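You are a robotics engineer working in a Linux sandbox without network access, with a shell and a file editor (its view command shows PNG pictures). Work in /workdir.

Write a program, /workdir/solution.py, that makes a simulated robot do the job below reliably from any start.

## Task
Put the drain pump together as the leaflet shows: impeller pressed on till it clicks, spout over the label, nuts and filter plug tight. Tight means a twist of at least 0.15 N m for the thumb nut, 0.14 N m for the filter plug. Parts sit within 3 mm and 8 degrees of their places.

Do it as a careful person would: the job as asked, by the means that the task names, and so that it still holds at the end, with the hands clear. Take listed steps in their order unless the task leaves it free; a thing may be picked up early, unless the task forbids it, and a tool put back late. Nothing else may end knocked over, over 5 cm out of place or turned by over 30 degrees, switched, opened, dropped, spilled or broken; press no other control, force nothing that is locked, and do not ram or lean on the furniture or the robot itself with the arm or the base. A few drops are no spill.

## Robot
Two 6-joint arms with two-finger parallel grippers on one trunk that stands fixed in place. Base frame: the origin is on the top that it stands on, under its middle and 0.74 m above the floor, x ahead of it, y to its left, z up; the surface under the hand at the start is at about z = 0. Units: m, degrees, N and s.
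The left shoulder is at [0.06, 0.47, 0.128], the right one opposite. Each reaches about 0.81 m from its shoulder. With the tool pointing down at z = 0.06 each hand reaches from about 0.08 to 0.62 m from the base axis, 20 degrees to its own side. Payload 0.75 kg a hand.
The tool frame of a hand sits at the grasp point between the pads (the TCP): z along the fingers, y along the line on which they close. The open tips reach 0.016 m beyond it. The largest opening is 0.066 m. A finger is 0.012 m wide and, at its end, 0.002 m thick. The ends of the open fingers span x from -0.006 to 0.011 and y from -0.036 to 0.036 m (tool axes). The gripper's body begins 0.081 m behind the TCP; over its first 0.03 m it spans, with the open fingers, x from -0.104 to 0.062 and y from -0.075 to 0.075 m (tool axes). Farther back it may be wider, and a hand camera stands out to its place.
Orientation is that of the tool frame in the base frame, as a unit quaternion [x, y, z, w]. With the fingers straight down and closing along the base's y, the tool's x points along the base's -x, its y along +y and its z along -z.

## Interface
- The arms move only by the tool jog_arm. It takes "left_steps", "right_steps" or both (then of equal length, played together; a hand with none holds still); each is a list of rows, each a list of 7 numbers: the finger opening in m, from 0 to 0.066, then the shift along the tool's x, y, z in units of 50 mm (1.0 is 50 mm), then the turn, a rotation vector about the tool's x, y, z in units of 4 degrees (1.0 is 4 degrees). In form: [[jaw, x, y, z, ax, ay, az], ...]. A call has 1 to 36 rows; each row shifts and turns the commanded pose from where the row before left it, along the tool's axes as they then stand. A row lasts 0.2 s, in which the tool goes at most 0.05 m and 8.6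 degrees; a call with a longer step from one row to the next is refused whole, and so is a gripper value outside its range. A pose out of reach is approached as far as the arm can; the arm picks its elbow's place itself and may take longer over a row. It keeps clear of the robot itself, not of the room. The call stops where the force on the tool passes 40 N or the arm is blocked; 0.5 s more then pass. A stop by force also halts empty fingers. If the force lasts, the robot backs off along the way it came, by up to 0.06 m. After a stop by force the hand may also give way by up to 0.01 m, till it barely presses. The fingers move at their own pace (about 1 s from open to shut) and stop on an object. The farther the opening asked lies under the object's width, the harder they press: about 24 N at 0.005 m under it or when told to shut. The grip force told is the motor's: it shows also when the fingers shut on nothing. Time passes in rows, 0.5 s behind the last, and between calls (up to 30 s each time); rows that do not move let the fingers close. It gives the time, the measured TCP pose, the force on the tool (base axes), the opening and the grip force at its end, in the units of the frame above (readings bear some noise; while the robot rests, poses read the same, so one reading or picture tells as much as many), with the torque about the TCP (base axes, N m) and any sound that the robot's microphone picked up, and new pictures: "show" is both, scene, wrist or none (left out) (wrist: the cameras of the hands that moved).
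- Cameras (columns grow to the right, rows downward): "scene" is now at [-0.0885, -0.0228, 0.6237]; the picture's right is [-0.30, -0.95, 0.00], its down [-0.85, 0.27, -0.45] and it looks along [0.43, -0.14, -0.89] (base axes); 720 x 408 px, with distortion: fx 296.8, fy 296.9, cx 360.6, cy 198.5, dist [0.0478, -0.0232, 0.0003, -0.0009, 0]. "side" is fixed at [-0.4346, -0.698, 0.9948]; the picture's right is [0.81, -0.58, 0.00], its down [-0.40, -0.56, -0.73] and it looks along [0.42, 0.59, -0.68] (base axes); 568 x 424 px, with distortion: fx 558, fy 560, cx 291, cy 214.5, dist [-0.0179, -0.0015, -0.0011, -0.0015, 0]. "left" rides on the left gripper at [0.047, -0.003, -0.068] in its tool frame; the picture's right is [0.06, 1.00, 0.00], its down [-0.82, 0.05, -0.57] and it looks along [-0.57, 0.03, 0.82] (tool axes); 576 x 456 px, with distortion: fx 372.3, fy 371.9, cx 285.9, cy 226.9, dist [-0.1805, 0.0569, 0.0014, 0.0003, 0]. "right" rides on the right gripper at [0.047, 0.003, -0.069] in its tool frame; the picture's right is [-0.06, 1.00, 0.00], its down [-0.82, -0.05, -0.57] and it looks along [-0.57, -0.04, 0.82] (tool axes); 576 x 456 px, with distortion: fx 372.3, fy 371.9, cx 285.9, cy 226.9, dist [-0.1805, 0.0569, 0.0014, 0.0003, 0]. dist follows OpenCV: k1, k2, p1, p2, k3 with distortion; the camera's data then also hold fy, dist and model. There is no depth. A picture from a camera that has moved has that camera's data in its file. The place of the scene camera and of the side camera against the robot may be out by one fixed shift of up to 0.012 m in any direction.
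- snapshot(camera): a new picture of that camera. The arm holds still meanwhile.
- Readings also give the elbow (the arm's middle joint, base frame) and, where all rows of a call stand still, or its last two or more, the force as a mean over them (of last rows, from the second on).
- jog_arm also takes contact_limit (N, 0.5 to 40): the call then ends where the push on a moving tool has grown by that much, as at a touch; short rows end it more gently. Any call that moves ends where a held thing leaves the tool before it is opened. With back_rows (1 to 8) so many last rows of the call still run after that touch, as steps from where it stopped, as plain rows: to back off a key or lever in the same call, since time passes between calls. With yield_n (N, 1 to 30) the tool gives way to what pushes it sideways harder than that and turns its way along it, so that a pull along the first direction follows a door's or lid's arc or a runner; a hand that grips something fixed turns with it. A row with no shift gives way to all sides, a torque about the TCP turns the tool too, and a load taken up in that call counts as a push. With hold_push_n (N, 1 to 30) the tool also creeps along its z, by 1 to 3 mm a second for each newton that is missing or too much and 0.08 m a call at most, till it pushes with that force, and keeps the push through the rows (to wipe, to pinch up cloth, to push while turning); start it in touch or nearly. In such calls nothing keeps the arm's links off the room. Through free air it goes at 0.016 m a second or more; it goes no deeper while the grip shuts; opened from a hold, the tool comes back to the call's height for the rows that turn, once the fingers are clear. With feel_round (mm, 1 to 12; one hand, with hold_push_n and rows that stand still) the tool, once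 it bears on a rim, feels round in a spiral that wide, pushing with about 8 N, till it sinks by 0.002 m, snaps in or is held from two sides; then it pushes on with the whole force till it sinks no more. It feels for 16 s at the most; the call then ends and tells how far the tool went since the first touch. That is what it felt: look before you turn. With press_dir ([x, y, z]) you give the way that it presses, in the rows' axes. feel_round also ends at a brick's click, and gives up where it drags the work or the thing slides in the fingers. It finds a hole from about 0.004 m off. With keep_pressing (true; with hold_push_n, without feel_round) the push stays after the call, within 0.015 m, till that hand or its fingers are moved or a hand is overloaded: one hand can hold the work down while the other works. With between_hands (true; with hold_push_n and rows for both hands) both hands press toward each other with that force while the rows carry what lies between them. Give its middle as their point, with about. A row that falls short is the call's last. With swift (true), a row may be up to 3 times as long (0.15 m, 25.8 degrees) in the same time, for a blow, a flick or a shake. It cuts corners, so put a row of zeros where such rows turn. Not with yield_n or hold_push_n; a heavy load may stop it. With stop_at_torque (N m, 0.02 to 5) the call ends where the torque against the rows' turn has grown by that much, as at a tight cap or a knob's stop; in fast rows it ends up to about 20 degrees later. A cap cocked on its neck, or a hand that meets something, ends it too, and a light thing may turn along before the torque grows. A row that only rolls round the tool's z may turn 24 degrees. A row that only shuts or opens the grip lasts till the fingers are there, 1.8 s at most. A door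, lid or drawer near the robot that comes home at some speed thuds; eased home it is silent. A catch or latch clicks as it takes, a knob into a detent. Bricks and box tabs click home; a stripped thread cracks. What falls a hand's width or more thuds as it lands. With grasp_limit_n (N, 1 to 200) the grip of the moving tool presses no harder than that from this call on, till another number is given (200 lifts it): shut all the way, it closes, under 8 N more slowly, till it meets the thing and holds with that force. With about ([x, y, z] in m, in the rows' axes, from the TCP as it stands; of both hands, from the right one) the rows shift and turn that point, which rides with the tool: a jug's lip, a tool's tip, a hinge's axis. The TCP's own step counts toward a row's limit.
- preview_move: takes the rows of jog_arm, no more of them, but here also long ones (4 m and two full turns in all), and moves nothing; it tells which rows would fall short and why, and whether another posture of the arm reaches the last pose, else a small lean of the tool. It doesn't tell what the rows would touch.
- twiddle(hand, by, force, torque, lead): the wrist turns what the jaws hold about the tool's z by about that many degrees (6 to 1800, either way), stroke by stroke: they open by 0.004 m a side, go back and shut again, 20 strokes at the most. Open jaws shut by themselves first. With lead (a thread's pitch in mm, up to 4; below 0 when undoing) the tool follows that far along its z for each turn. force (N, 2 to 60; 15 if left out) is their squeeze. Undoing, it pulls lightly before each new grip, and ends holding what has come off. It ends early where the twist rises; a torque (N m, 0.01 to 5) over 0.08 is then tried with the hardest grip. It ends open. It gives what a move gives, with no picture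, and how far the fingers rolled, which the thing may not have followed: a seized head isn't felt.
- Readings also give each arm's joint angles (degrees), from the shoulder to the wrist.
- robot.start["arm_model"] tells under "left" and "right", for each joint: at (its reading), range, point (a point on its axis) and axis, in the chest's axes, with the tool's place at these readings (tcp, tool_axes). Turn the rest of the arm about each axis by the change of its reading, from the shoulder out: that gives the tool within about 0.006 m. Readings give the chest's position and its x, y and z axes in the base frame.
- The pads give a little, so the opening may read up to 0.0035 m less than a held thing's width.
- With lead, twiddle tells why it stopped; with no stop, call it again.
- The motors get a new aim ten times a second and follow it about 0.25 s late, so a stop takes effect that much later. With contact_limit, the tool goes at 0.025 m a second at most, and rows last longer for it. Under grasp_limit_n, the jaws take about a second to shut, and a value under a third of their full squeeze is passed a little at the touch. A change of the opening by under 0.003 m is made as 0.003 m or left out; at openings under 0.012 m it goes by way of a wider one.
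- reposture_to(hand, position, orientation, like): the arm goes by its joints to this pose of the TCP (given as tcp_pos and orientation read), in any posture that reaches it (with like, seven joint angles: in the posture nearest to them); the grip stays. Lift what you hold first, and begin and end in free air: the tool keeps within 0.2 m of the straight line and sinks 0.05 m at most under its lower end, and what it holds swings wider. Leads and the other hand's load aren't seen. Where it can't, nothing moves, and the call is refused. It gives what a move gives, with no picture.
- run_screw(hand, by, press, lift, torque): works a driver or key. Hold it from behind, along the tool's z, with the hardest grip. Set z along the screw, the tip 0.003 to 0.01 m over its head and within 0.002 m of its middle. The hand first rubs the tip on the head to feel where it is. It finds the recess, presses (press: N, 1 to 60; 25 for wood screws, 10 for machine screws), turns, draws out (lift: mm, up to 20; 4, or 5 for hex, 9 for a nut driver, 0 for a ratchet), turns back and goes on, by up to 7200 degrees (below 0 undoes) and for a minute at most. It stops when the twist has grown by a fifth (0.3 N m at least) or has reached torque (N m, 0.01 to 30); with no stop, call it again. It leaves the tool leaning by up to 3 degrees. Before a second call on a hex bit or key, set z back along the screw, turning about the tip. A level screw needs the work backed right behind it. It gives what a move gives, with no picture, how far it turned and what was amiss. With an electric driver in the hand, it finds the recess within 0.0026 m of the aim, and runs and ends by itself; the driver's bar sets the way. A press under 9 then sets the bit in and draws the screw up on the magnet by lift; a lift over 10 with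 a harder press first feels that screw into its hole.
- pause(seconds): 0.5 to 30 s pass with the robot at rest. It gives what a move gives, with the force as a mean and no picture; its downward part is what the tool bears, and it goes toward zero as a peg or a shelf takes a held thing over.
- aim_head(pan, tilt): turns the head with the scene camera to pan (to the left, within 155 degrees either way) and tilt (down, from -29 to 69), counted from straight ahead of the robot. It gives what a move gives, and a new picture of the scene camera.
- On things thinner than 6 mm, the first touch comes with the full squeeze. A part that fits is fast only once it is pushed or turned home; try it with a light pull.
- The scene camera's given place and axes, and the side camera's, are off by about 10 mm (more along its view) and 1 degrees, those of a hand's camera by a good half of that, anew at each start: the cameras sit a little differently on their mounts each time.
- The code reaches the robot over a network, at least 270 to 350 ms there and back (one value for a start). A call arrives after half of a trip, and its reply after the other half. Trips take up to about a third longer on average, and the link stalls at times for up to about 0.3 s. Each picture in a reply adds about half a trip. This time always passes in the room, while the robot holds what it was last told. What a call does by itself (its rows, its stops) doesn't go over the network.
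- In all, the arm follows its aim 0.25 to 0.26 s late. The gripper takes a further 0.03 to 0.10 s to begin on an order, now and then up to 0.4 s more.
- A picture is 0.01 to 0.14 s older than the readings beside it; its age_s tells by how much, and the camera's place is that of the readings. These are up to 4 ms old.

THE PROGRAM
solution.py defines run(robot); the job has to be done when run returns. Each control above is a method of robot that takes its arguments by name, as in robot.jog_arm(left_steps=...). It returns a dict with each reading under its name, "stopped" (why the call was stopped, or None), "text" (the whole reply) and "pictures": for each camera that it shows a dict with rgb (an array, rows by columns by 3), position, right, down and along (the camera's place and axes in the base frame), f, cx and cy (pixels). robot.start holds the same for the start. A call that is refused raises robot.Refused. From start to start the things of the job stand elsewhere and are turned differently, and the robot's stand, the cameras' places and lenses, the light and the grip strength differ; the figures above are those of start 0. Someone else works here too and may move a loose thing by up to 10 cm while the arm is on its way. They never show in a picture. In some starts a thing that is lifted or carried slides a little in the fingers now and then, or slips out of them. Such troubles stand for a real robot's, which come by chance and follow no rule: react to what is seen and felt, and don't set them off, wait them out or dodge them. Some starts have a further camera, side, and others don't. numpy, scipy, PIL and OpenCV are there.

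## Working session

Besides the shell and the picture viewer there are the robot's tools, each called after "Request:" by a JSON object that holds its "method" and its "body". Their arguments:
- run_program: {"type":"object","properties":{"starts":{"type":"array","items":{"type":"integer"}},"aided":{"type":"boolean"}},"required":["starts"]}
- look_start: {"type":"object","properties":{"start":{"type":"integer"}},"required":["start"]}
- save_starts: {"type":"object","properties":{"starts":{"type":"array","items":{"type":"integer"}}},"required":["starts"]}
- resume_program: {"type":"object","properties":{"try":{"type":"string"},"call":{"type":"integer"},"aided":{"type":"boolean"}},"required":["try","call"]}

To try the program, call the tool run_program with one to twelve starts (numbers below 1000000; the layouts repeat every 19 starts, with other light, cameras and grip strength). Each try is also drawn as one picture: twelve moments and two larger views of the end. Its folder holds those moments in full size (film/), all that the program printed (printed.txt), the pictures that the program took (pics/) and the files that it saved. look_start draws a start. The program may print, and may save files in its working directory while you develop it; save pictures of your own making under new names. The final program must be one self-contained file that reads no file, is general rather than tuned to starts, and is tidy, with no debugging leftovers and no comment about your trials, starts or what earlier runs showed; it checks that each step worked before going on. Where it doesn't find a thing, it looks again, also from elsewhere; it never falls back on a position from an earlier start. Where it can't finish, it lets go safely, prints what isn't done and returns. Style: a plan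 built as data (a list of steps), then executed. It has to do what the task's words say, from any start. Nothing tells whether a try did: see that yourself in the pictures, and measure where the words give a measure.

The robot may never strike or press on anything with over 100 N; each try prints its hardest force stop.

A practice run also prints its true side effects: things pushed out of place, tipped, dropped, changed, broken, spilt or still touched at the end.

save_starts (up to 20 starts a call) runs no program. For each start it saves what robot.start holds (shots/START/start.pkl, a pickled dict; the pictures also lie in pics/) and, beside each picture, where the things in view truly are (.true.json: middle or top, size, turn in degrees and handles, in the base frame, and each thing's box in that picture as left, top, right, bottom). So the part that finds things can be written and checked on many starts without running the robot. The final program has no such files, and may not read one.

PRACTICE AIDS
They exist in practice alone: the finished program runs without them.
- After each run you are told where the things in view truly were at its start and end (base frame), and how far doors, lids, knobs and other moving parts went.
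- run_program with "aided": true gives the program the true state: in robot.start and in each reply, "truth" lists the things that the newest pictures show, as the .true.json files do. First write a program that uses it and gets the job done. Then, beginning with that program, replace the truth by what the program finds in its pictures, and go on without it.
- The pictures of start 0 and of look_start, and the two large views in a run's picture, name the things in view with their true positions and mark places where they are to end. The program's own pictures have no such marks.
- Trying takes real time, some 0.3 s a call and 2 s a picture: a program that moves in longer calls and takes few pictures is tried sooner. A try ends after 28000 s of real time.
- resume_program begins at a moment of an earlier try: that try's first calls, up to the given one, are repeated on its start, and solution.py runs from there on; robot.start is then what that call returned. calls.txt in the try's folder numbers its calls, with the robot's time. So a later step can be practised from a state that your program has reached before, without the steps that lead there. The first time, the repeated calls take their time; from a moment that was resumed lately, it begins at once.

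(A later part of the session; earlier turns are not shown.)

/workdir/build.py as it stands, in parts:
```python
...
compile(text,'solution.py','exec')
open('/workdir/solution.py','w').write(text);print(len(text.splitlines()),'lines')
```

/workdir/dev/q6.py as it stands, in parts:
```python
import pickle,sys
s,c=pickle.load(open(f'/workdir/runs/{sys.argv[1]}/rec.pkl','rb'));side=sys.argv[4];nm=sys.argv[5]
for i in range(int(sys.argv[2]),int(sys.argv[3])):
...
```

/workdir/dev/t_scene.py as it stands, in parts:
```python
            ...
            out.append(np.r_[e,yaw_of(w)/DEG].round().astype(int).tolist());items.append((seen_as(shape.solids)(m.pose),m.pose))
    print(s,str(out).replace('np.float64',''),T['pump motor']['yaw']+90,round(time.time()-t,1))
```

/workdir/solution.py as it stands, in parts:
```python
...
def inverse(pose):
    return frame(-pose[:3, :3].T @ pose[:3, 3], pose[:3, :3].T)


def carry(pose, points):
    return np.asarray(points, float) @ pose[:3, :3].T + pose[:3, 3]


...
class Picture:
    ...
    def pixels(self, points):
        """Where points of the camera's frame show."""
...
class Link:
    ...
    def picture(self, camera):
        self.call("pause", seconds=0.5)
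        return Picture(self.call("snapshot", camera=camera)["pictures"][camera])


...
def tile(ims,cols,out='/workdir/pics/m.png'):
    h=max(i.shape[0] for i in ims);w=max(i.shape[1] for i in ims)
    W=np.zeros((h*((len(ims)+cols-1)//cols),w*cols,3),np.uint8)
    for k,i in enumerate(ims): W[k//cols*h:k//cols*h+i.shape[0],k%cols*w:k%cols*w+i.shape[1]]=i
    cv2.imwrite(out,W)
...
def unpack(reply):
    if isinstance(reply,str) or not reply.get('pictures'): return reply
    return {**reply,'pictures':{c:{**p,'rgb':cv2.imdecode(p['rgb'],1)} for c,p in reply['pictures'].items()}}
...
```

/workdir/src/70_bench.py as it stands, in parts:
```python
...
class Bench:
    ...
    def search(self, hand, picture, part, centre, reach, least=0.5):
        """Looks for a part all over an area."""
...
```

Request:
{"method": "run_program", "body": {"starts": [20,22,25,34,41,42,43,44,45,46], "aided": true}}

```text
start 20: the program ran to its end; ended at 1353 s after 751 calls; force stops 0; side effects: none; picture: runs/039_start20/film.png
truly, at the start (base frame, m): pump motor middle [0.127, 0.025, 0.044], turned -101.0 degrees; rotor middle [0.18, 0.2, 0.041], turned -90.0 degrees; bearing plate middle [0.08, 0.31, 0.018], turned -90.0 degrees; shaft seal middle [0.08, 0.25, 0.016], turned -90.0 degrees; gasket ring middle [0.18, 0.295, 0.022], turned -90.0 degrees; pump housing middle [0.188, -0.223, 0.044], turned -92.0 degrees; impeller middle [0.08, 0.19, 0.018], turned -90.0 degrees; thumb nut middle [0.087, -0.199, 0.019], turned -2.0 degrees; thumb nut middle [0.085, -0.254, 0.019], turned -2.0 degrees; filter plug middle [0.094, -0.134, 0.036], turned -2.0 degrees; pump leaflet middle [0.387, 0.336, 0.133], turned -93.0 degrees; rotor board middle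 [0.13, 0.25, 0.012], turned -90.0 degrees; housing board middle [0.142, -0.191, 0.021], turned -92.0 degrees
truly, at the end (base frame, m): pump motor middle [0.127, 0.025, 0.044], turned -101.0 degrees; rotor middle [0.164, 0.149, 0.015], turned -4.0 degrees; bearing plate middle [0.078, 0.309, 0.018], turned -80.0 degrees; shaft seal middle [0.095, 0.178, 0.016], turned -98.0 degrees; gasket ring middle [0.169, 0.262, 0.019], turned -93.0 degrees; pump housing middle [0.131, -0.074, 0.03], turned -106.0 degrees; impeller middle [0.08, 0.19, 0.018], turned -88.0 degrees; thumb nut middle [0.199, -0.321, 0.012], turned 63.0 degrees; thumb nut middle [0.146, -0.127, 0.019], turned -153.0 degrees; filter plug middle [0.075, -0.189, 0.032], turned -39.0 degrees; housing board middle [0.142, -0.191, 0.021], turned -92.0 degrees; pump leaflet middle [0.387, 0.336, 0.133], turned -93.0 degrees; rotor board middle [0.13, 0.25, 0.012], turned -90.0 degrees

start 22: the program ran to its end; ended at 1836 s after 975 calls; force stops 0; side effects: none; picture: runs/039_start22/film.png
truly, at the start (base frame, m): pump motor middle [0.241, 0.032, 0.044], turned -70.0 degrees; rotor middle [0.33, 0.2, 0.041], turned -90.0 degrees; bearing plate middle [0.23, 0.31, 0.018], turned -90.0 degrees; shaft seal middle [0.23, 0.25, 0.016], turned -90.0 degrees; gasket ring middle [0.33, 0.295, 0.022], turned -90.0 degrees; pump housing middle [0.339, -0.22, 0.044], turned -90.0 degrees; impeller middle [0.23, 0.19, 0.018], turned -90.0 degrees; thumb nut middle [0.237, -0.2, 0.019], turned 0.0 degrees; thumb nut middle [0.237, -0.255, 0.019], turned 0.0 degrees; filter plug middle [0.242, -0.135, 0.036], turned 0.0 degrees; pump leaflet middle [0.496, 0.403, 0.133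], turned -90.0 degrees; housing board middle [0.292, -0.19, 0.021], turned -90.0 degrees; rotor board middle [0.28, 0.25, 0.012], turned -90.0 degrees
truly, at the end (base frame, m): pump motor middle [0.241, 0.032, 0.044], turned -70.0 degrees; rotor middle [0.284, 0.104, 0.01], turned -156.0 degrees; bearing plate middle [0.236, 0.238, 0.025], turned -93.0 degrees; shaft seal middle [0.227, 0.25, 0.016], turned -95.0 degrees; gasket ring middle [0.302, 0.222, 0.021], turned -93.0 degrees; pump housing middle [0.28, -0.07, 0.068], turned -80.0 degrees; impeller middle [0.23, 0.187, 0.018], turned -89.0 degrees; thumb nut middle [0.244, -0.208, 0.019], turned 31.0 degrees; thumb nut middle [0.265, -0.076, 0.012], turned 137.0 degrees; filter plug middle [0.245, -0.045, 0.073], turned -2.0 degrees; housing board middle [0.292, -0.19, 0.021], turned -90.0 degrees; rotor board middle [0.28, 0.25, 0.012], turned -90.0 degrees; pump leaflet middle [0.496, 0.403, 0.133], turned -90.0 degrees

start 25: the program ran to its end; ended at 1651 s after 950 calls; force stops 0; side effects: none; picture: runs/039_start25/film.png
truly, at the start (base frame, m): pump motor middle [0.138, 0.023, 0.044], turned -83.0 degrees; rotor middle [0.18, 0.2, 0.041], turned -90.0 degrees; bearing plate middle [0.08, 0.31, 0.018], turned -90.0 degrees; shaft seal middle [0.08, 0.25, 0.016], turned -90.0 degrees; gasket ring middle [0.18, 0.295, 0.022], turned -90.0 degrees; pump housing middle [0.194, -0.213, 0.044], turned -93.0 degrees; impeller middle [0.08, 0.19, 0.018], turned -90.0 degrees; thumb nut middle [0.093, -0.187, 0.019], turned -3.0 degrees; thumb nut middle [0.09, -0.242, 0.019], turned -3.0 degrees; filter plug middle [0.101, -0.123, 0.036], turned -3.0 degrees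; pump leaflet middle [0.364, 0.336, 0.133], turned -93.0 degrees; rotor board middle [0.13, 0.25, 0.012], turned -90.0 degrees; housing board middle [0.148, -0.18, 0.021], turned -93.0 degrees
truly, at the end (base frame, m): pump motor middle [0.138, 0.023, 0.044], turned -83.0 degrees; rotor middle [0.162, 0.148, 0.021], turned -59.0 degrees; bearing plate middle [0.12, 0.178, 0.018], turned -38.0 degrees; shaft seal middle [0.157, 0.111, 0.005], turned 111.0 degrees; gasket ring middle [0.167, 0.215, 0.021], turned -90.0 degrees; pump housing middle [0.368, -0.143, 0.029], turned -105.0 degrees; impeller middle [0.065, 0.031, 0.01], turned -142.0 degrees; thumb nut middle [0.129, -0.093, 0.019], turned 37.0 degrees; thumb nut middle [0.154, -0.151, 0.019], turned -170.0 degrees; filter plug middle [0.101, -0.122, 0.036], turned -5.0 degrees; housing board middle [0.149, -0.18, 0.021], turned -93.0 degrees; pump leaflet middle [0.364, 0.336, 0.133], turned -93.0 degrees; rotor board middle [0.13, 0.25, 0.012], turned -90.0 degrees

start 34: the program ran to its end; ended at 1657 s after 961 calls; force stops 0; side effects: none; picture: runs/039_start34/film.png
truly, at the start (base frame, m): pump motor middle [0.14, 0.045, 0.044], turned -79.0 degrees; rotor middle [0.18, 0.2, 0.041], turned -90.0 degrees; bearing plate middle [0.08, 0.31, 0.018], turned -90.0 degrees; shaft seal middle [0.08, 0.25, 0.016], turned -90.0 degrees; gasket ring middle [0.18, 0.295, 0.022], turned -90.0 degrees; pump housing middle [0.18, -0.215, 0.044], turned -93.0 degrees; impeller middle [0.08, 0.19, 0.018], turned -90.0 degrees; thumb nut middle [0.079, -0.19, 0.019], turned -3.0 degrees; thumb nut middle [0.077, -0.245, 0.019], turned -3.0 degrees; filter plug middle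 [0.088, -0.126, 0.036], turned -3.0 degrees; pump leaflet middle [0.357, 0.338, 0.133], turned -86.0 degrees; rotor board middle [0.13, 0.25, 0.012], turned -90.0 degrees; housing board middle [0.135, -0.183, 0.021], turned -93.0 degrees
truly, at the end (base frame, m): pump motor middle [0.14, 0.045, 0.044], turned -79.0 degrees; rotor middle [0.21, 0.1, 0.01], turned 125.0 degrees; bearing plate middle [0.085, 0.285, 0.018], turned -79.0 degrees; shaft seal middle [0.121, 0.102, 0.061], turned -95.0 degrees; gasket ring middle [0.16, 0.161, 0.018], turned -89.0 degrees; pump housing middle [0.142, -0.198, 0.051], turned 46.0 degrees; impeller middle [0.047, 0.077, 0.007], turned -20.0 degrees; thumb nut middle [0.08, -0.187, 0.019], turned -21.0 degrees; thumb nut middle [0.143, -0.121, 0.019], turned -165.0 degrees; filter plug middle [0.239, 0.081, 0.019], turned 120.0 degrees; pump leaflet middle [0.357, 0.338, 0.133], turned -86.0 degrees; housing board middle [0.135, -0.183, 0.021], turned -93.0 degrees; rotor board middle [0.13, 0.25, 0.012], turned -90.0 degrees

start 41: the program ran to its end; ended at 1720 s after 967 calls; force stops 0; side effects: none; picture: runs/039_start41/film.png
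truly, at the start (base frame, m): pump motor middle [0.241, 0.032, 0.044], turned -70.0 degrees; rotor middle [0.33, 0.2, 0.041], turned -90.0 degrees; bearing plate middle [0.23, 0.31, 0.018], turned -90.0 degrees; shaft seal middle [0.23, 0.25, 0.016], turned -90.0 degrees; gasket ring middle [0.33, 0.295, 0.022], turned -90.0 degrees; pump housing middle [0.339, -0.22, 0.044], turned -90.0 degrees; impeller middle [0.23, 0.19, 0.018], turned -90.0 degrees; thumb nut middle [0.237, -0.2, 0.019], turned 0.0 degrees; thumb nut middle [0.237, -0.255, 0.019], turned 0.0 degrees; filter plug middle [0.242, -0.135, 0.036], turned 0.0 degrees; housing board middle [0.292, -0.19, 0.021], turned -90.0 degrees; rotor board middle [0.28, 0.25, 0.012], turned -90.0 degrees; pump leaflet middle [0.496, 0.403, 0.133], turned -90.0 degrees
truly, at the end (base frame, m): pump motor middle [0.241, 0.032, 0.044], turned -70.0 degrees; rotor middle [0.295, 0.089, 0.01], turned 27.0 degrees; bearing plate middle [0.23, 0.298, 0.018], turned -90.0 degrees; shaft seal middle [0.093, 0.132, 0.009], turned 165.0 degrees; gasket ring middle [0.274, 0.138, 0.018], turned -93.0 degrees; pump housing middle [0.266, -0.084, 0.034], turned 30.0 degrees; impeller middle [0.228, 0.182, 0.018], turned -90.0 degrees; thumb nut middle [0.241, -0.144, 0.065], turned 1.0 degrees; thumb nut middle [0.204, -0.048, 0.011], turned -78.0 degrees; filter plug middle [0.242, -0.136, 0.036], turned -1.0 degrees; housing board middle [0.292, -0.19, 0.021], turned -90.0 degrees; rotor board middle [0.28, 0.25, 0.012], turned -90.0 degrees; pump leaflet middle [0.496, 0.403, 0.133], turned -90.0 degrees

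start 42: the program ran to its end; ended at 1891 s after 1071 calls; force stops 1, the hardest at 45 N; side effects: none; picture: runs/039_start42/film.png
truly, at the start (base frame, m): pump motor middle [0.194, 0.039, 0.044], turned -72.0 degrees; rotor middle [0.28, 0.2, 0.041], turned -90.0 degrees; bearing plate middle [0.18, 0.31, 0.018], turned -90.0 degrees; shaft seal middle [0.18, 0.25, 0.016], turned -90.0 degrees; gasket ring middle [0.28, 0.295, 0.022], turned -90.0 degrees; pump housing middle [0.281, -0.215, 0.044], turned -91.0 degrees; impeller middle [0.18, 0.19, 0.018], turned -90.0 degrees; thumb nut middle [0.18, -0.193, 0.019], turned -1.0 degrees; thumb nut middle [0.179, -0.248, 0.019], turned -1.0 degrees; filter plug middle [0.186, -0.128, 0.036], turned -1.0 degrees; pump leaflet middle [0.464, 0.383, 0.133], turned -91.0 degrees; housing board middle [0.235, -0.184, 0.021], turned -91.0 degrees; rotor board middle [0.23, 0.25, 0.012], turned -90.0 degrees
truly, at the end (base frame, m): pump motor middle [0.194, 0.039, 0.044], turned -72.0 degrees; rotor middle [0.283, 0.211, 0.043], turned -88.0 degrees; bearing plate middle [0.187, 0.19, 0.031], turned -89.0 degrees; shaft seal middle [0.18, 0.25, 0.016], turned -89.0 degrees; gasket ring middle [0.268, 0.262, 0.019], turned -91.0 degrees; pump housing middle [0.223, -0.061, 0.068], turned -96.0 degrees; impeller middle [0.179, 0.189, 0.018], turned -90.0 degrees; thumb nut middle [0.169, -0.171, 0.019], turned 6.0 degrees; thumb nut middle [0.187, -0.142, 0.019], turned 34.0 degrees; filter plug middle [0.118, -0.006, 0.021], turned -168.0 degrees; housing board middle [0.232, -0.167, 0.021], turned -94.0 degrees; rotor board middle [0.23, 0.25, 0.012], turned -90.0 degrees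; pump leaflet middle [0.464, 0.383, 0.133], turned -91.0 degrees

start 43: the program ran to its end; ended at 1744 s after 955 calls; force stops 0; side effects: none; picture: runs/039_start43/film.png
truly, at the start (base frame, m): pump motor middle [0.284, 0.02, 0.044], turned -97.0 degrees; rotor middle [0.33, 0.199, 0.041], turned -87.0 degrees; bearing plate middle [0.224, 0.304, 0.018], turned -87.0 degrees; shaft seal middle [0.227, 0.244, 0.016], turned -87.0 degrees; gasket ring middle [0.325, 0.294, 0.022], turned -87.0 degrees; pump housing middle [0.327, -0.22, 0.044], turned -90.0 degrees; impeller middle [0.23, 0.184, 0.018], turned -87.0 degrees; thumb nut middle [0.225, -0.2, 0.019], turned 0.0 degrees; thumb nut middle [0.225, -0.255, 0.019], turned 0.0 degrees; filter plug middle [0.23, -0.135, 0.036], turned 0.0 degrees; housing board middle [0.28, -0.19, 0.021], turned -90.0 degrees; rotor board middle [0.277, 0.246, 0.012], turned -87.0 degrees; pump leaflet middle [0.508, 0.398, 0.133], turned -93.0 degrees
truly, at the end (base frame, m):

start 44: the program ran to its end; ended at 1758 s after 978 calls; force stops 0; side effects: none; picture: runs/039_start44/film.png
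truly, at the start (base frame, m): pump motor middle [0.138, 0.023, 0.044], turned -83.0 degrees; rotor middle [0.18, 0.2, 0.041], turned -90.0 degrees; bearing plate middle [0.08, 0.31, 0.018], turned -90.0 degrees; shaft seal middle [0.08, 0.25, 0.016], turned -90.0 degrees; gasket ring middle [0.18, 0.295, 0.022], turned -90.0 degrees; pump housing middle [0.194, -0.213, 0.044], turned -93.0 degrees; impeller middle [0.08, 0.19, 0.018], turned -90.0 degrees; thumb nut middle [0.093, -0.187, 0.019], turned -3.0 degrees; thumb nut middle [0.09, -0.242, 0.019], turned -3.0 degrees; filter plug middle [0.101, -0.123, 0.036], turned -3.0 degrees; pump leaflet middle [0.364, 0.336, 0.133], turned -93.0 degrees; rotor board middle [0.13, 0.25, 0.012], turned -90.0 degrees; housing board middle [0.148, -0.18, 0.021], turned -93.0 degrees
truly, at the end (base frame, m): pump motor middle [0.138, 0.023, 0.044], turned -83.0 degrees; rotor middle [0.151, 0.144, 0.014], turned -142.0 degrees; bearing plate middle [0.079, 0.312, 0.018], turned -90.0 degrees; shaft seal middle [0.116, 0.173, 0.016], turned -91.0 degrees; gasket ring middle [0.15, 0.109, 0.044], turned -93.0 degrees; pump housing middle [0.151, -0.039, 0.088], turned -100.0 degrees; impeller middle [0.105, 0.11, 0.01], turned -87.0 degrees; thumb nut middle [0.094, -0.181, 0.019], turned 0.0 degrees; thumb nut middle [0.14, -0.224, 0.019], turned 0.0 degrees; filter plug middle [0.094, -0.036, 0.022], turned 92.0 degrees; pump leaflet middle [0.364, 0.336, 0.133], turned -93.0 degrees; housing board middle [0.149, -0.18, 0.021], turned -93.0 degrees; rotor board middle [0.13, 0.25, 0.012], turned -90.0 degrees

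start 45: the program ran to its end; ended at 1832 s after 1052 calls; force stops 0; side effects: none; picture: runs/039_start45/film.png
truly, at the start (base frame, m): pump motor middle [0.193, 0.0, 0.044], turned -96.0 degrees; rotor middle [0.23, 0.15, 0.041], turned -90.0 degrees; bearing plate middle [0.13, 0.26, 0.018], turned -90.0 degrees; shaft seal middle [0.13, 0.2, 0.016], turned -90.0 degrees; gasket ring middle [0.23, 0.245, 0.022], turned -90.0 degrees; pump housing middle [0.244, -0.261, 0.044], turned -86.0 degrees; impeller middle [0.13, 0.14, 0.018], turned -90.0 degrees; thumb nut middle [0.141, -0.248, 0.019], turned 4.0 degrees; thumb nut middle [0.145, -0.303, 0.019], turned 4.0 degrees; filter plug middle [0.141, -0.183, 0.036], turned 4.0 degrees; pump leaflet middle [0.407, 0.34, 0.133], turned -90.0 degrees; housing board middle [0.195, -0.235, 0.021], turned -86.0 degrees; rotor board middle [0.18, 0.2, 0.012], turned -90.0 degrees
truly, at the end (base frame, m): pump motor middle [0.193, 0.0, 0.044], turned -96.0 degrees; rotor middle [0.22, 0.075, 0.03], turned -68.0 degrees; bearing plate middle [0.145, 0.206, 0.024], turned -88.0 degrees; shaft seal middle [0.129, 0.2, 0.016], turned -90.0 degrees; gasket ring middle [0.219, 0.177, 0.021], turned -91.0 degrees; pump housing middle [0.239, -0.232, 0.044], turned -87.0 degrees; impeller middle [0.127, 0.138, 0.018], turned -89.0 degrees; thumb nut middle [0.172, -0.091, 0.008], turned 5.0 degrees; thumb nut middle [0.185, -0.262, 0.023], turned -60.0 degrees; filter plug middle [-0.011, -0.118, 0.019], turned -177.0 degrees; pump leaflet middle [0.407, 0.34, 0.133], turned -90.0 degrees; housing board middle [0.196, -0.234, 0.021], turned -86.0 degrees; rotor board middle [0.18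, 0.2, 0.012], turned -90.0 degrees

start 46: the program ran to its end; ended at 1688 s after 981 calls; force stops 0; side effects: none; picture: runs/039_start46/film.png
truly, at the start (base frame, m): pump motor middle [0.258, 0.023, 0.044], turned -80.0 degrees; rotor middle [0.328, 0.197, 0.041], turned -87.0 degrees; bearing plate middle [0.222, 0.301, 0.018], turned -87.0 degrees; shaft seal middle [0.225, 0.241, 0.016], turned -87.0 degrees; gasket ring middle [0.322, 0.292, 0.022], turned -87.0 degrees; pump housing middle [0.341, -0.217, 0.044], turned -86.0 degrees; impeller middle [0.228, 0.181, 0.018], turned -87.0 degrees; thumb nut middle [0.238, -0.204, 0.019], turned 4.0 degrees; thumb nut middle [0.241, -0.259, 0.019], turned 4.0 degrees; filter plug middle [0.238, -0.139, 0.036], turned 4.0 degrees; housing board middle [0.292, -0.19, 0.021], turned -86.0 degrees; rotor board middle [0.275, 0.244, 0.012], turned -87.0 degrees; pump leaflet middle [0.5, 0.397, 0.133], turned -89.0 degrees
truly, at the end (base frame, m): pump motor middle [0.258, 0.023, 0.044], turned -80.0 degrees; rotor middle [0.325, 0.246, 0.02], turned -68.0 degrees; bearing plate middle [0.241, 0.139, 0.016], turned -87.0 degrees; shaft seal middle [0.209, 0.111, 0.005], turned -106.0 degrees; gasket ring middle [0.317, 0.267, 0.026], turned -87.0 degrees; pump housing middle [0.343, -0.136, 0.044], turned -80.0 degrees; impeller middle [0.227, 0.118, 0.012], turned -98.0 degrees; thumb nut middle [0.247, -0.1, 0.019], turned 2.0 degrees; thumb nut middle [0.448, -0.029, 0.012], turned -14.0 degrees; filter plug middle [0.265, -0.072, 0.024], turned -31.0 degrees; housing board middle [0.292, -0.191, 0.021], turned -86.0 degrees; rotor board middle [0.275, 0.244, 0.012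], turned -87.0 degrees; pump leaflet middle [0.5, 0.397, 0.133], turned -89.0 degrees
```

```bash
cd /workdir; for r in runs/039_*; do echo "== $r $(head -c 300 $r/printed.txt)"; grep -E "CARRY" $r/log.txt | sed -E 's/np.float64//g; s/[()]//g' | awk '{gsub(",","");n=NF; a=$(n-5);b=$(n-3);c=$(n-1); d=c-a; if (d>1.2||d<-1.2||$(n)>2) printf "  slide #%d %s: %s %s %s tilt %s\n", NR, $3$4, a,b,c,$(n)}'; grep EVENT $r/log.txt | cut -c1-200; done
```

```text
== runs/039_start20 
  slide #3 housing49.4: 49.4 53.1 52.5 tilt 1
  slide #4 housing48.6: 48.6 52.1 52.6 tilt 1
  slide #11 impeller6.3: 6.3 9.6 9.2 tilt 0
[148] EVENT left nut the left nut has slipped out of the fingers [125.09 -89.39 125.33] (array([ 146., -127.,   19.]), 180)
== runs/039_start22 
  slide #7 housing50.0: 50.0 53.5 52.9 tilt 1
  slide #11 bearingplate: 6.6 5.3 8.1 tilt 0
[207] EVENT housing the housing is not where it was [ 362.77 -234.12   99.67] (array([ 326., -159.,   44.]), 0)
[279] EVENT left nut the left nut has slipped out of the fingers [ 251.6  -168.57  125.15] (array([ 239., -200.,   19.]), 0)
[782] EVENT seal the seal is not in sight [225.21 146.11 174.37] (array([227., 250.,  16.]), 0)
== runs/039_start25 
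  slide #12 housing50.3: 50.3 52.0 51.9 tilt 1
[607] EVENT bearing plate the bearing plate has slipped out of the fingers [ 81.76 309.66  82.27] (array([ 80., 308.,  18.]), 0)
[703] EVENT rotor the rotor has slipped out of the fingers [157.69  94.88 158.76] (array([161., 148.,  21.]), 65)
== runs/039_start34 
== runs/039_start41 
[964] EVENT filter plug the filter plug is not where it was [ 246.99 -141.85  115.94] (array([ 242., -136.,   36.]), 0)
== runs/039_start42 
[158] EVENT left nut stopped in row 5 (right hand): the force on the tool passed  [ 173.92 -162.04   42.31] (array([ 169., -150.,   19.]), 0)
[886] EVENT impeller the impeller is not in sight [175.1  150.46 176.53] (array([179., 189.,  18.]), 0)
== runs/039_start43 
[260] EVENT left nut the left nut has slipped out of the fingers [ 242.46 -174.41  125.04] (array([ 226., -201.,   19.]), 0)
== runs/039_start44 
[59] EVENT left nut the left nut is not where it was [  88.2  -185.26   51.09] (array([  93., -187.,   19.]), 0)
== runs/039_start45 
[847] EVENT seal the seal is not in sight [123.6   99.35 180.07] (array([129., 200.,  16.]), 0)
== runs/039_start46 
  slide #3 leftnut: 1.8 2.7 3.1 tilt 0
  slide #9 housing44.5: 44.5 47.4 46.6 tilt 1
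[126] EVENT housing the housing has slipped out of the fingers [ 345.01 -172.51  170.32] (array([ 364., -217.,   44.]), 0)
[286] EVENT left nut the left nut is not where it was [ 250.87 -264.55   86.91] (array([ 298., -226.,   19.]), 0)
[318] EVENT housing the housing has slipped out of the fingers [ 380.16 -208.08  176.12] (array([ 385., -215.,   44.]), 0)
```

```bash
cd /workdir && grep -h DROP runs/039_*/log.txt | sed -E 's/array//g' | python3 -c "
import sys,re,collections
D=collections.defaultdict(list)
for l in sys.stdin:
    m=re.search(r'DROP (.*) u ([\d.]+) foot ([\d.]+) from \[(.*?)\] (.*)',l)
    nm=m[1].replace('left ','').replace('right ','')
    if m[5].startswith('None'): D[nm].append('?');continue
    v=[float(x) for x in re.findall(r'-?\d+\.?\d*',m[5])];f=[float(x) for x in m[4].split()]
    D[nm].append('%d°/z%d/%dmm'%(v[3],v[2],((v[0]-f[0])**2+(v[1]-f[1])**2)**.5))
for k,v in D.items(): print(k,' '.join(v))
"
```

```text
rotor 80°/z15/70mm 90°/z10/51mm 90°/z10/77mm 90°/z10/14mm 30°/z43/20mm 90°/z10/25mm 81°/z14/57mm 29°/z30/23mm 90°/z21/65mm
bearing plate 0°/z18/6mm 20°/z25/25mm 24°/z25/24mm 0°/z18/26mm 0°/z18/31mm 8°/z31/25mm 16°/z23/28mm 0°/z18/13mm 19°/z24/29mm 31°/z17/23mm
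seal 0°/z16/20mm 0°/z5/38mm 0°/z61/18mm 90°/z9/156mm 0°/z16/18mm ? 0°/z16/79mm ?
impeller 0°/z18/16mm 0°/z18/7mm 11°/z10/67mm 180°/z7/81mm 0°/z18/17mm ? 15°/z10/6mm 0°/z18/12mm 156°/z12/62mm
gasket 9°/z19/11mm 12°/z21/0mm 12°/z21/4mm 20°/z18/9mm 7°/z18/3mm 9°/z19/4mm ? 34°/z44/4mm 12°/z21/6mm 15°/z26/10mm
housing 121°/z36/52mm 27°/z68/22mm 121°/z29/198mm 98°/z51/179mm 109°/z34/75mm 26°/z68/30mm ? 19°/z88/23mm 0°/z44/26mm 0°/z44/29mm
nut 180°/z19/56mm 90°/z12/24mm 180°/z19/50mm 0°/z19/45mm 0°/z19/66mm 180°/z19/42mm 0°/z19/15mm 0°/z65/9mm 26°/z11/52mm 33°/z22/25mm 0°/z19/34mm ? ? 0°/z19/27mm 0°/z19/24mm 0°/z8/27mm 90°/z23/24mm 0°/z19/20mm 0°/z19/88mm
filter plug 180°/z32/80mm 21°/z73/20mm 0°/z36/9mm 71°/z19/134mm 180°/z21/83mm ? 86°/z22/31mm 72°/z19/214mm 171°/z24/28mm
```

```bash
cd /workdir
grep -B7 -m1 EVENT runs/039_start42/log.txt | cut -c1-170; grep -B6 -m1 EVENT runs/039_start44/log.txt | cut -c1-170; grep -E "^\[(7[5-8][0-9])\]" runs/039_start22/log.txt | grep seal | head -5 | cut -c1-170; ls runs/039_start42/ov_01[45]*; ls runs/039_start22/ov_07[3-6]*
```

```text
[151] see right board q 0.71 seen 0.70 d [ 0.03  0.16 -0.02  0.05 -0.05  0.03] 
[151] see left nut q 0.71 seen 1.00 d [ 0.4  -0.22 -0.07  0.01  0.1   0.01] 
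[154] see right board q 0.68 seen 0.60 d [ 0.31 -0.13  0.03 -0.04  0.03  0.  ] 
[154] see left nut q 0.00 seen 1.00 d [0. 0. 0. 0. 0. 0.] MISSED
[154] see left nut q 0.00 seen 1.00 d [0. 0. 0. 0. 0. 0.] MISSED
[154] see left nut q 0.63 seen 0.94 d [-9.94 26.57  0.41 -0.06  0.03  0.02] 
[156] stopped in row 5 (right hand): the force on the tool passed its limit at 45 N (the readings are from after the stop); the commanded pose is now the measured one
[158] EVENT left nut stopped in row 5 (right hand): the force on the tool passed  [ 173.92 -162.04   42.31] (array([ 169., -150.,   19.]), 0)
[55] see left nut q 0.00 seen 1.00 d [0. 0. 0. 0. 0. 0.] MISSED
[55] see left nut q 0.79 seen 1.00 d [ 2.21 53.52  0.61 -0.08  0.03  0.01] 
[58] see right board q 0.91 seen 0.27 d [-0.23  0.4   0.23 -0.01 -0.11 -0.02] 
[58] see left nut q 0.00 seen 0.00 d [0. 0. 0. 0. 0. 0.] MISSED
[58] see left nut q 0.00 seen 0.00 d [0. 0. 0. 0. 0. 0.] MISSED
[58] see left nut q 0.00 seen 0.00 d [0. 0. 0. 0. 0. 0.] MISSED
[59] EVENT left nut the left nut is not where it was [  88.2  -185.26   51.09] (array([  93., -187.,   19.]), 0)
[751] see seal q 0.29 seen 1.00 d [ 0.7  -0.55 -1.4   0.38  0.6   0.01] MISSED
[751] see seal q 0.30 seen 1.00 d [ 0.69 -0.32 -0.47  0.49  0.49 -0.  ] MISSED
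[751] see seal q 0.30 seen 1.00 d [ 0.75 -0.46 -1.02  0.5   0.49 -0.  ] MISSED
[751] search seal ['0.32@[336. 194.]', '0.29@[331. 274.]', '0.21@[193. 336.]', '0.23@[220. 202.]']
[754] search seal ['0.33@[243. 234.]', '0.19@[367. 333.]', '0.24@[339. 275.]', '0.30@[330. 311.]']
runs/039_start42/ov_0148.jpg
runs/039_start42/ov_0151.jpg
runs/039_start42/ov_0154.jpg
runs/039_start22/ov_0739.jpg
runs/039_start22/ov_0742.jpg
runs/039_start22/ov_0751.jpg
runs/039_start22/ov_0754.jpg
runs/039_start22/ov_0757.jpg
runs/039_start22/ov_0760.jpg
runs/039_start22/ov_0763.jpg
runs/039_start22/ov_0766.jpg
runs/039_start22/ov_0769.jpg
```

```bash
cd /workdir && cat > dev/q7.py <<'E'
import sys,re,glob,pickle
sys.argv=sys.argv[:1]
exec(open('/workdir/solution.py').read())
ims=[]
for r in sorted(glob.glob('/workdir/runs/039_*')):
    s,c=pickle.load(open(r+'/rec.pkl','rb'))
    for i,(n,k,rep) in enumerate(c):
        if n!='snapshot' or k['camera']=='scene' or isinstance(rep,str): continue
        for t in rep.get('truth',[]):
            if t['tilt']>60 and 'motor' not in t['name']:
                d=unpack(rep)['pictures'][k['camera']];p=Picture(d);q=carry(inverse(p.camera),1000*np.array(t['centre']));px=p.pixels(q)
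                R=int(max(t['size'])*1000*372/q[2]*0.8+22)
                if q[2]>60 and R<px[0]<576-R and R<px[1]<456-R and abs(px[0]-288)<170:
                    im=d['rgb'][int(px[1])-R:int(px[1])+R,int(px[0])-R:int(px[0])+R][::-1,::-1,::-1]
                    im=cv2.resize(im,(200,200),interpolation=cv2.INTER_CUBIC);cv2.putText(im,f"{r[-2:]} {t['name'][-6:]} {t['tilt']}",(2,12),0,.45,(255,0,255),1)
                    ims.append((t['name'],r,t['tilt'],q[2],im))
best={}
for nm,r,ti,dist,im in ims:
    if (nm,r,ti) not in best or dist<best[nm,r,ti][0]: best[nm,r,ti]=(dist,im)
keys=sorted(best);print(len(keys));tile([best[k][1] for k in keys][:30],6)
E
python3 dev/q7.py
```

```text
22
```

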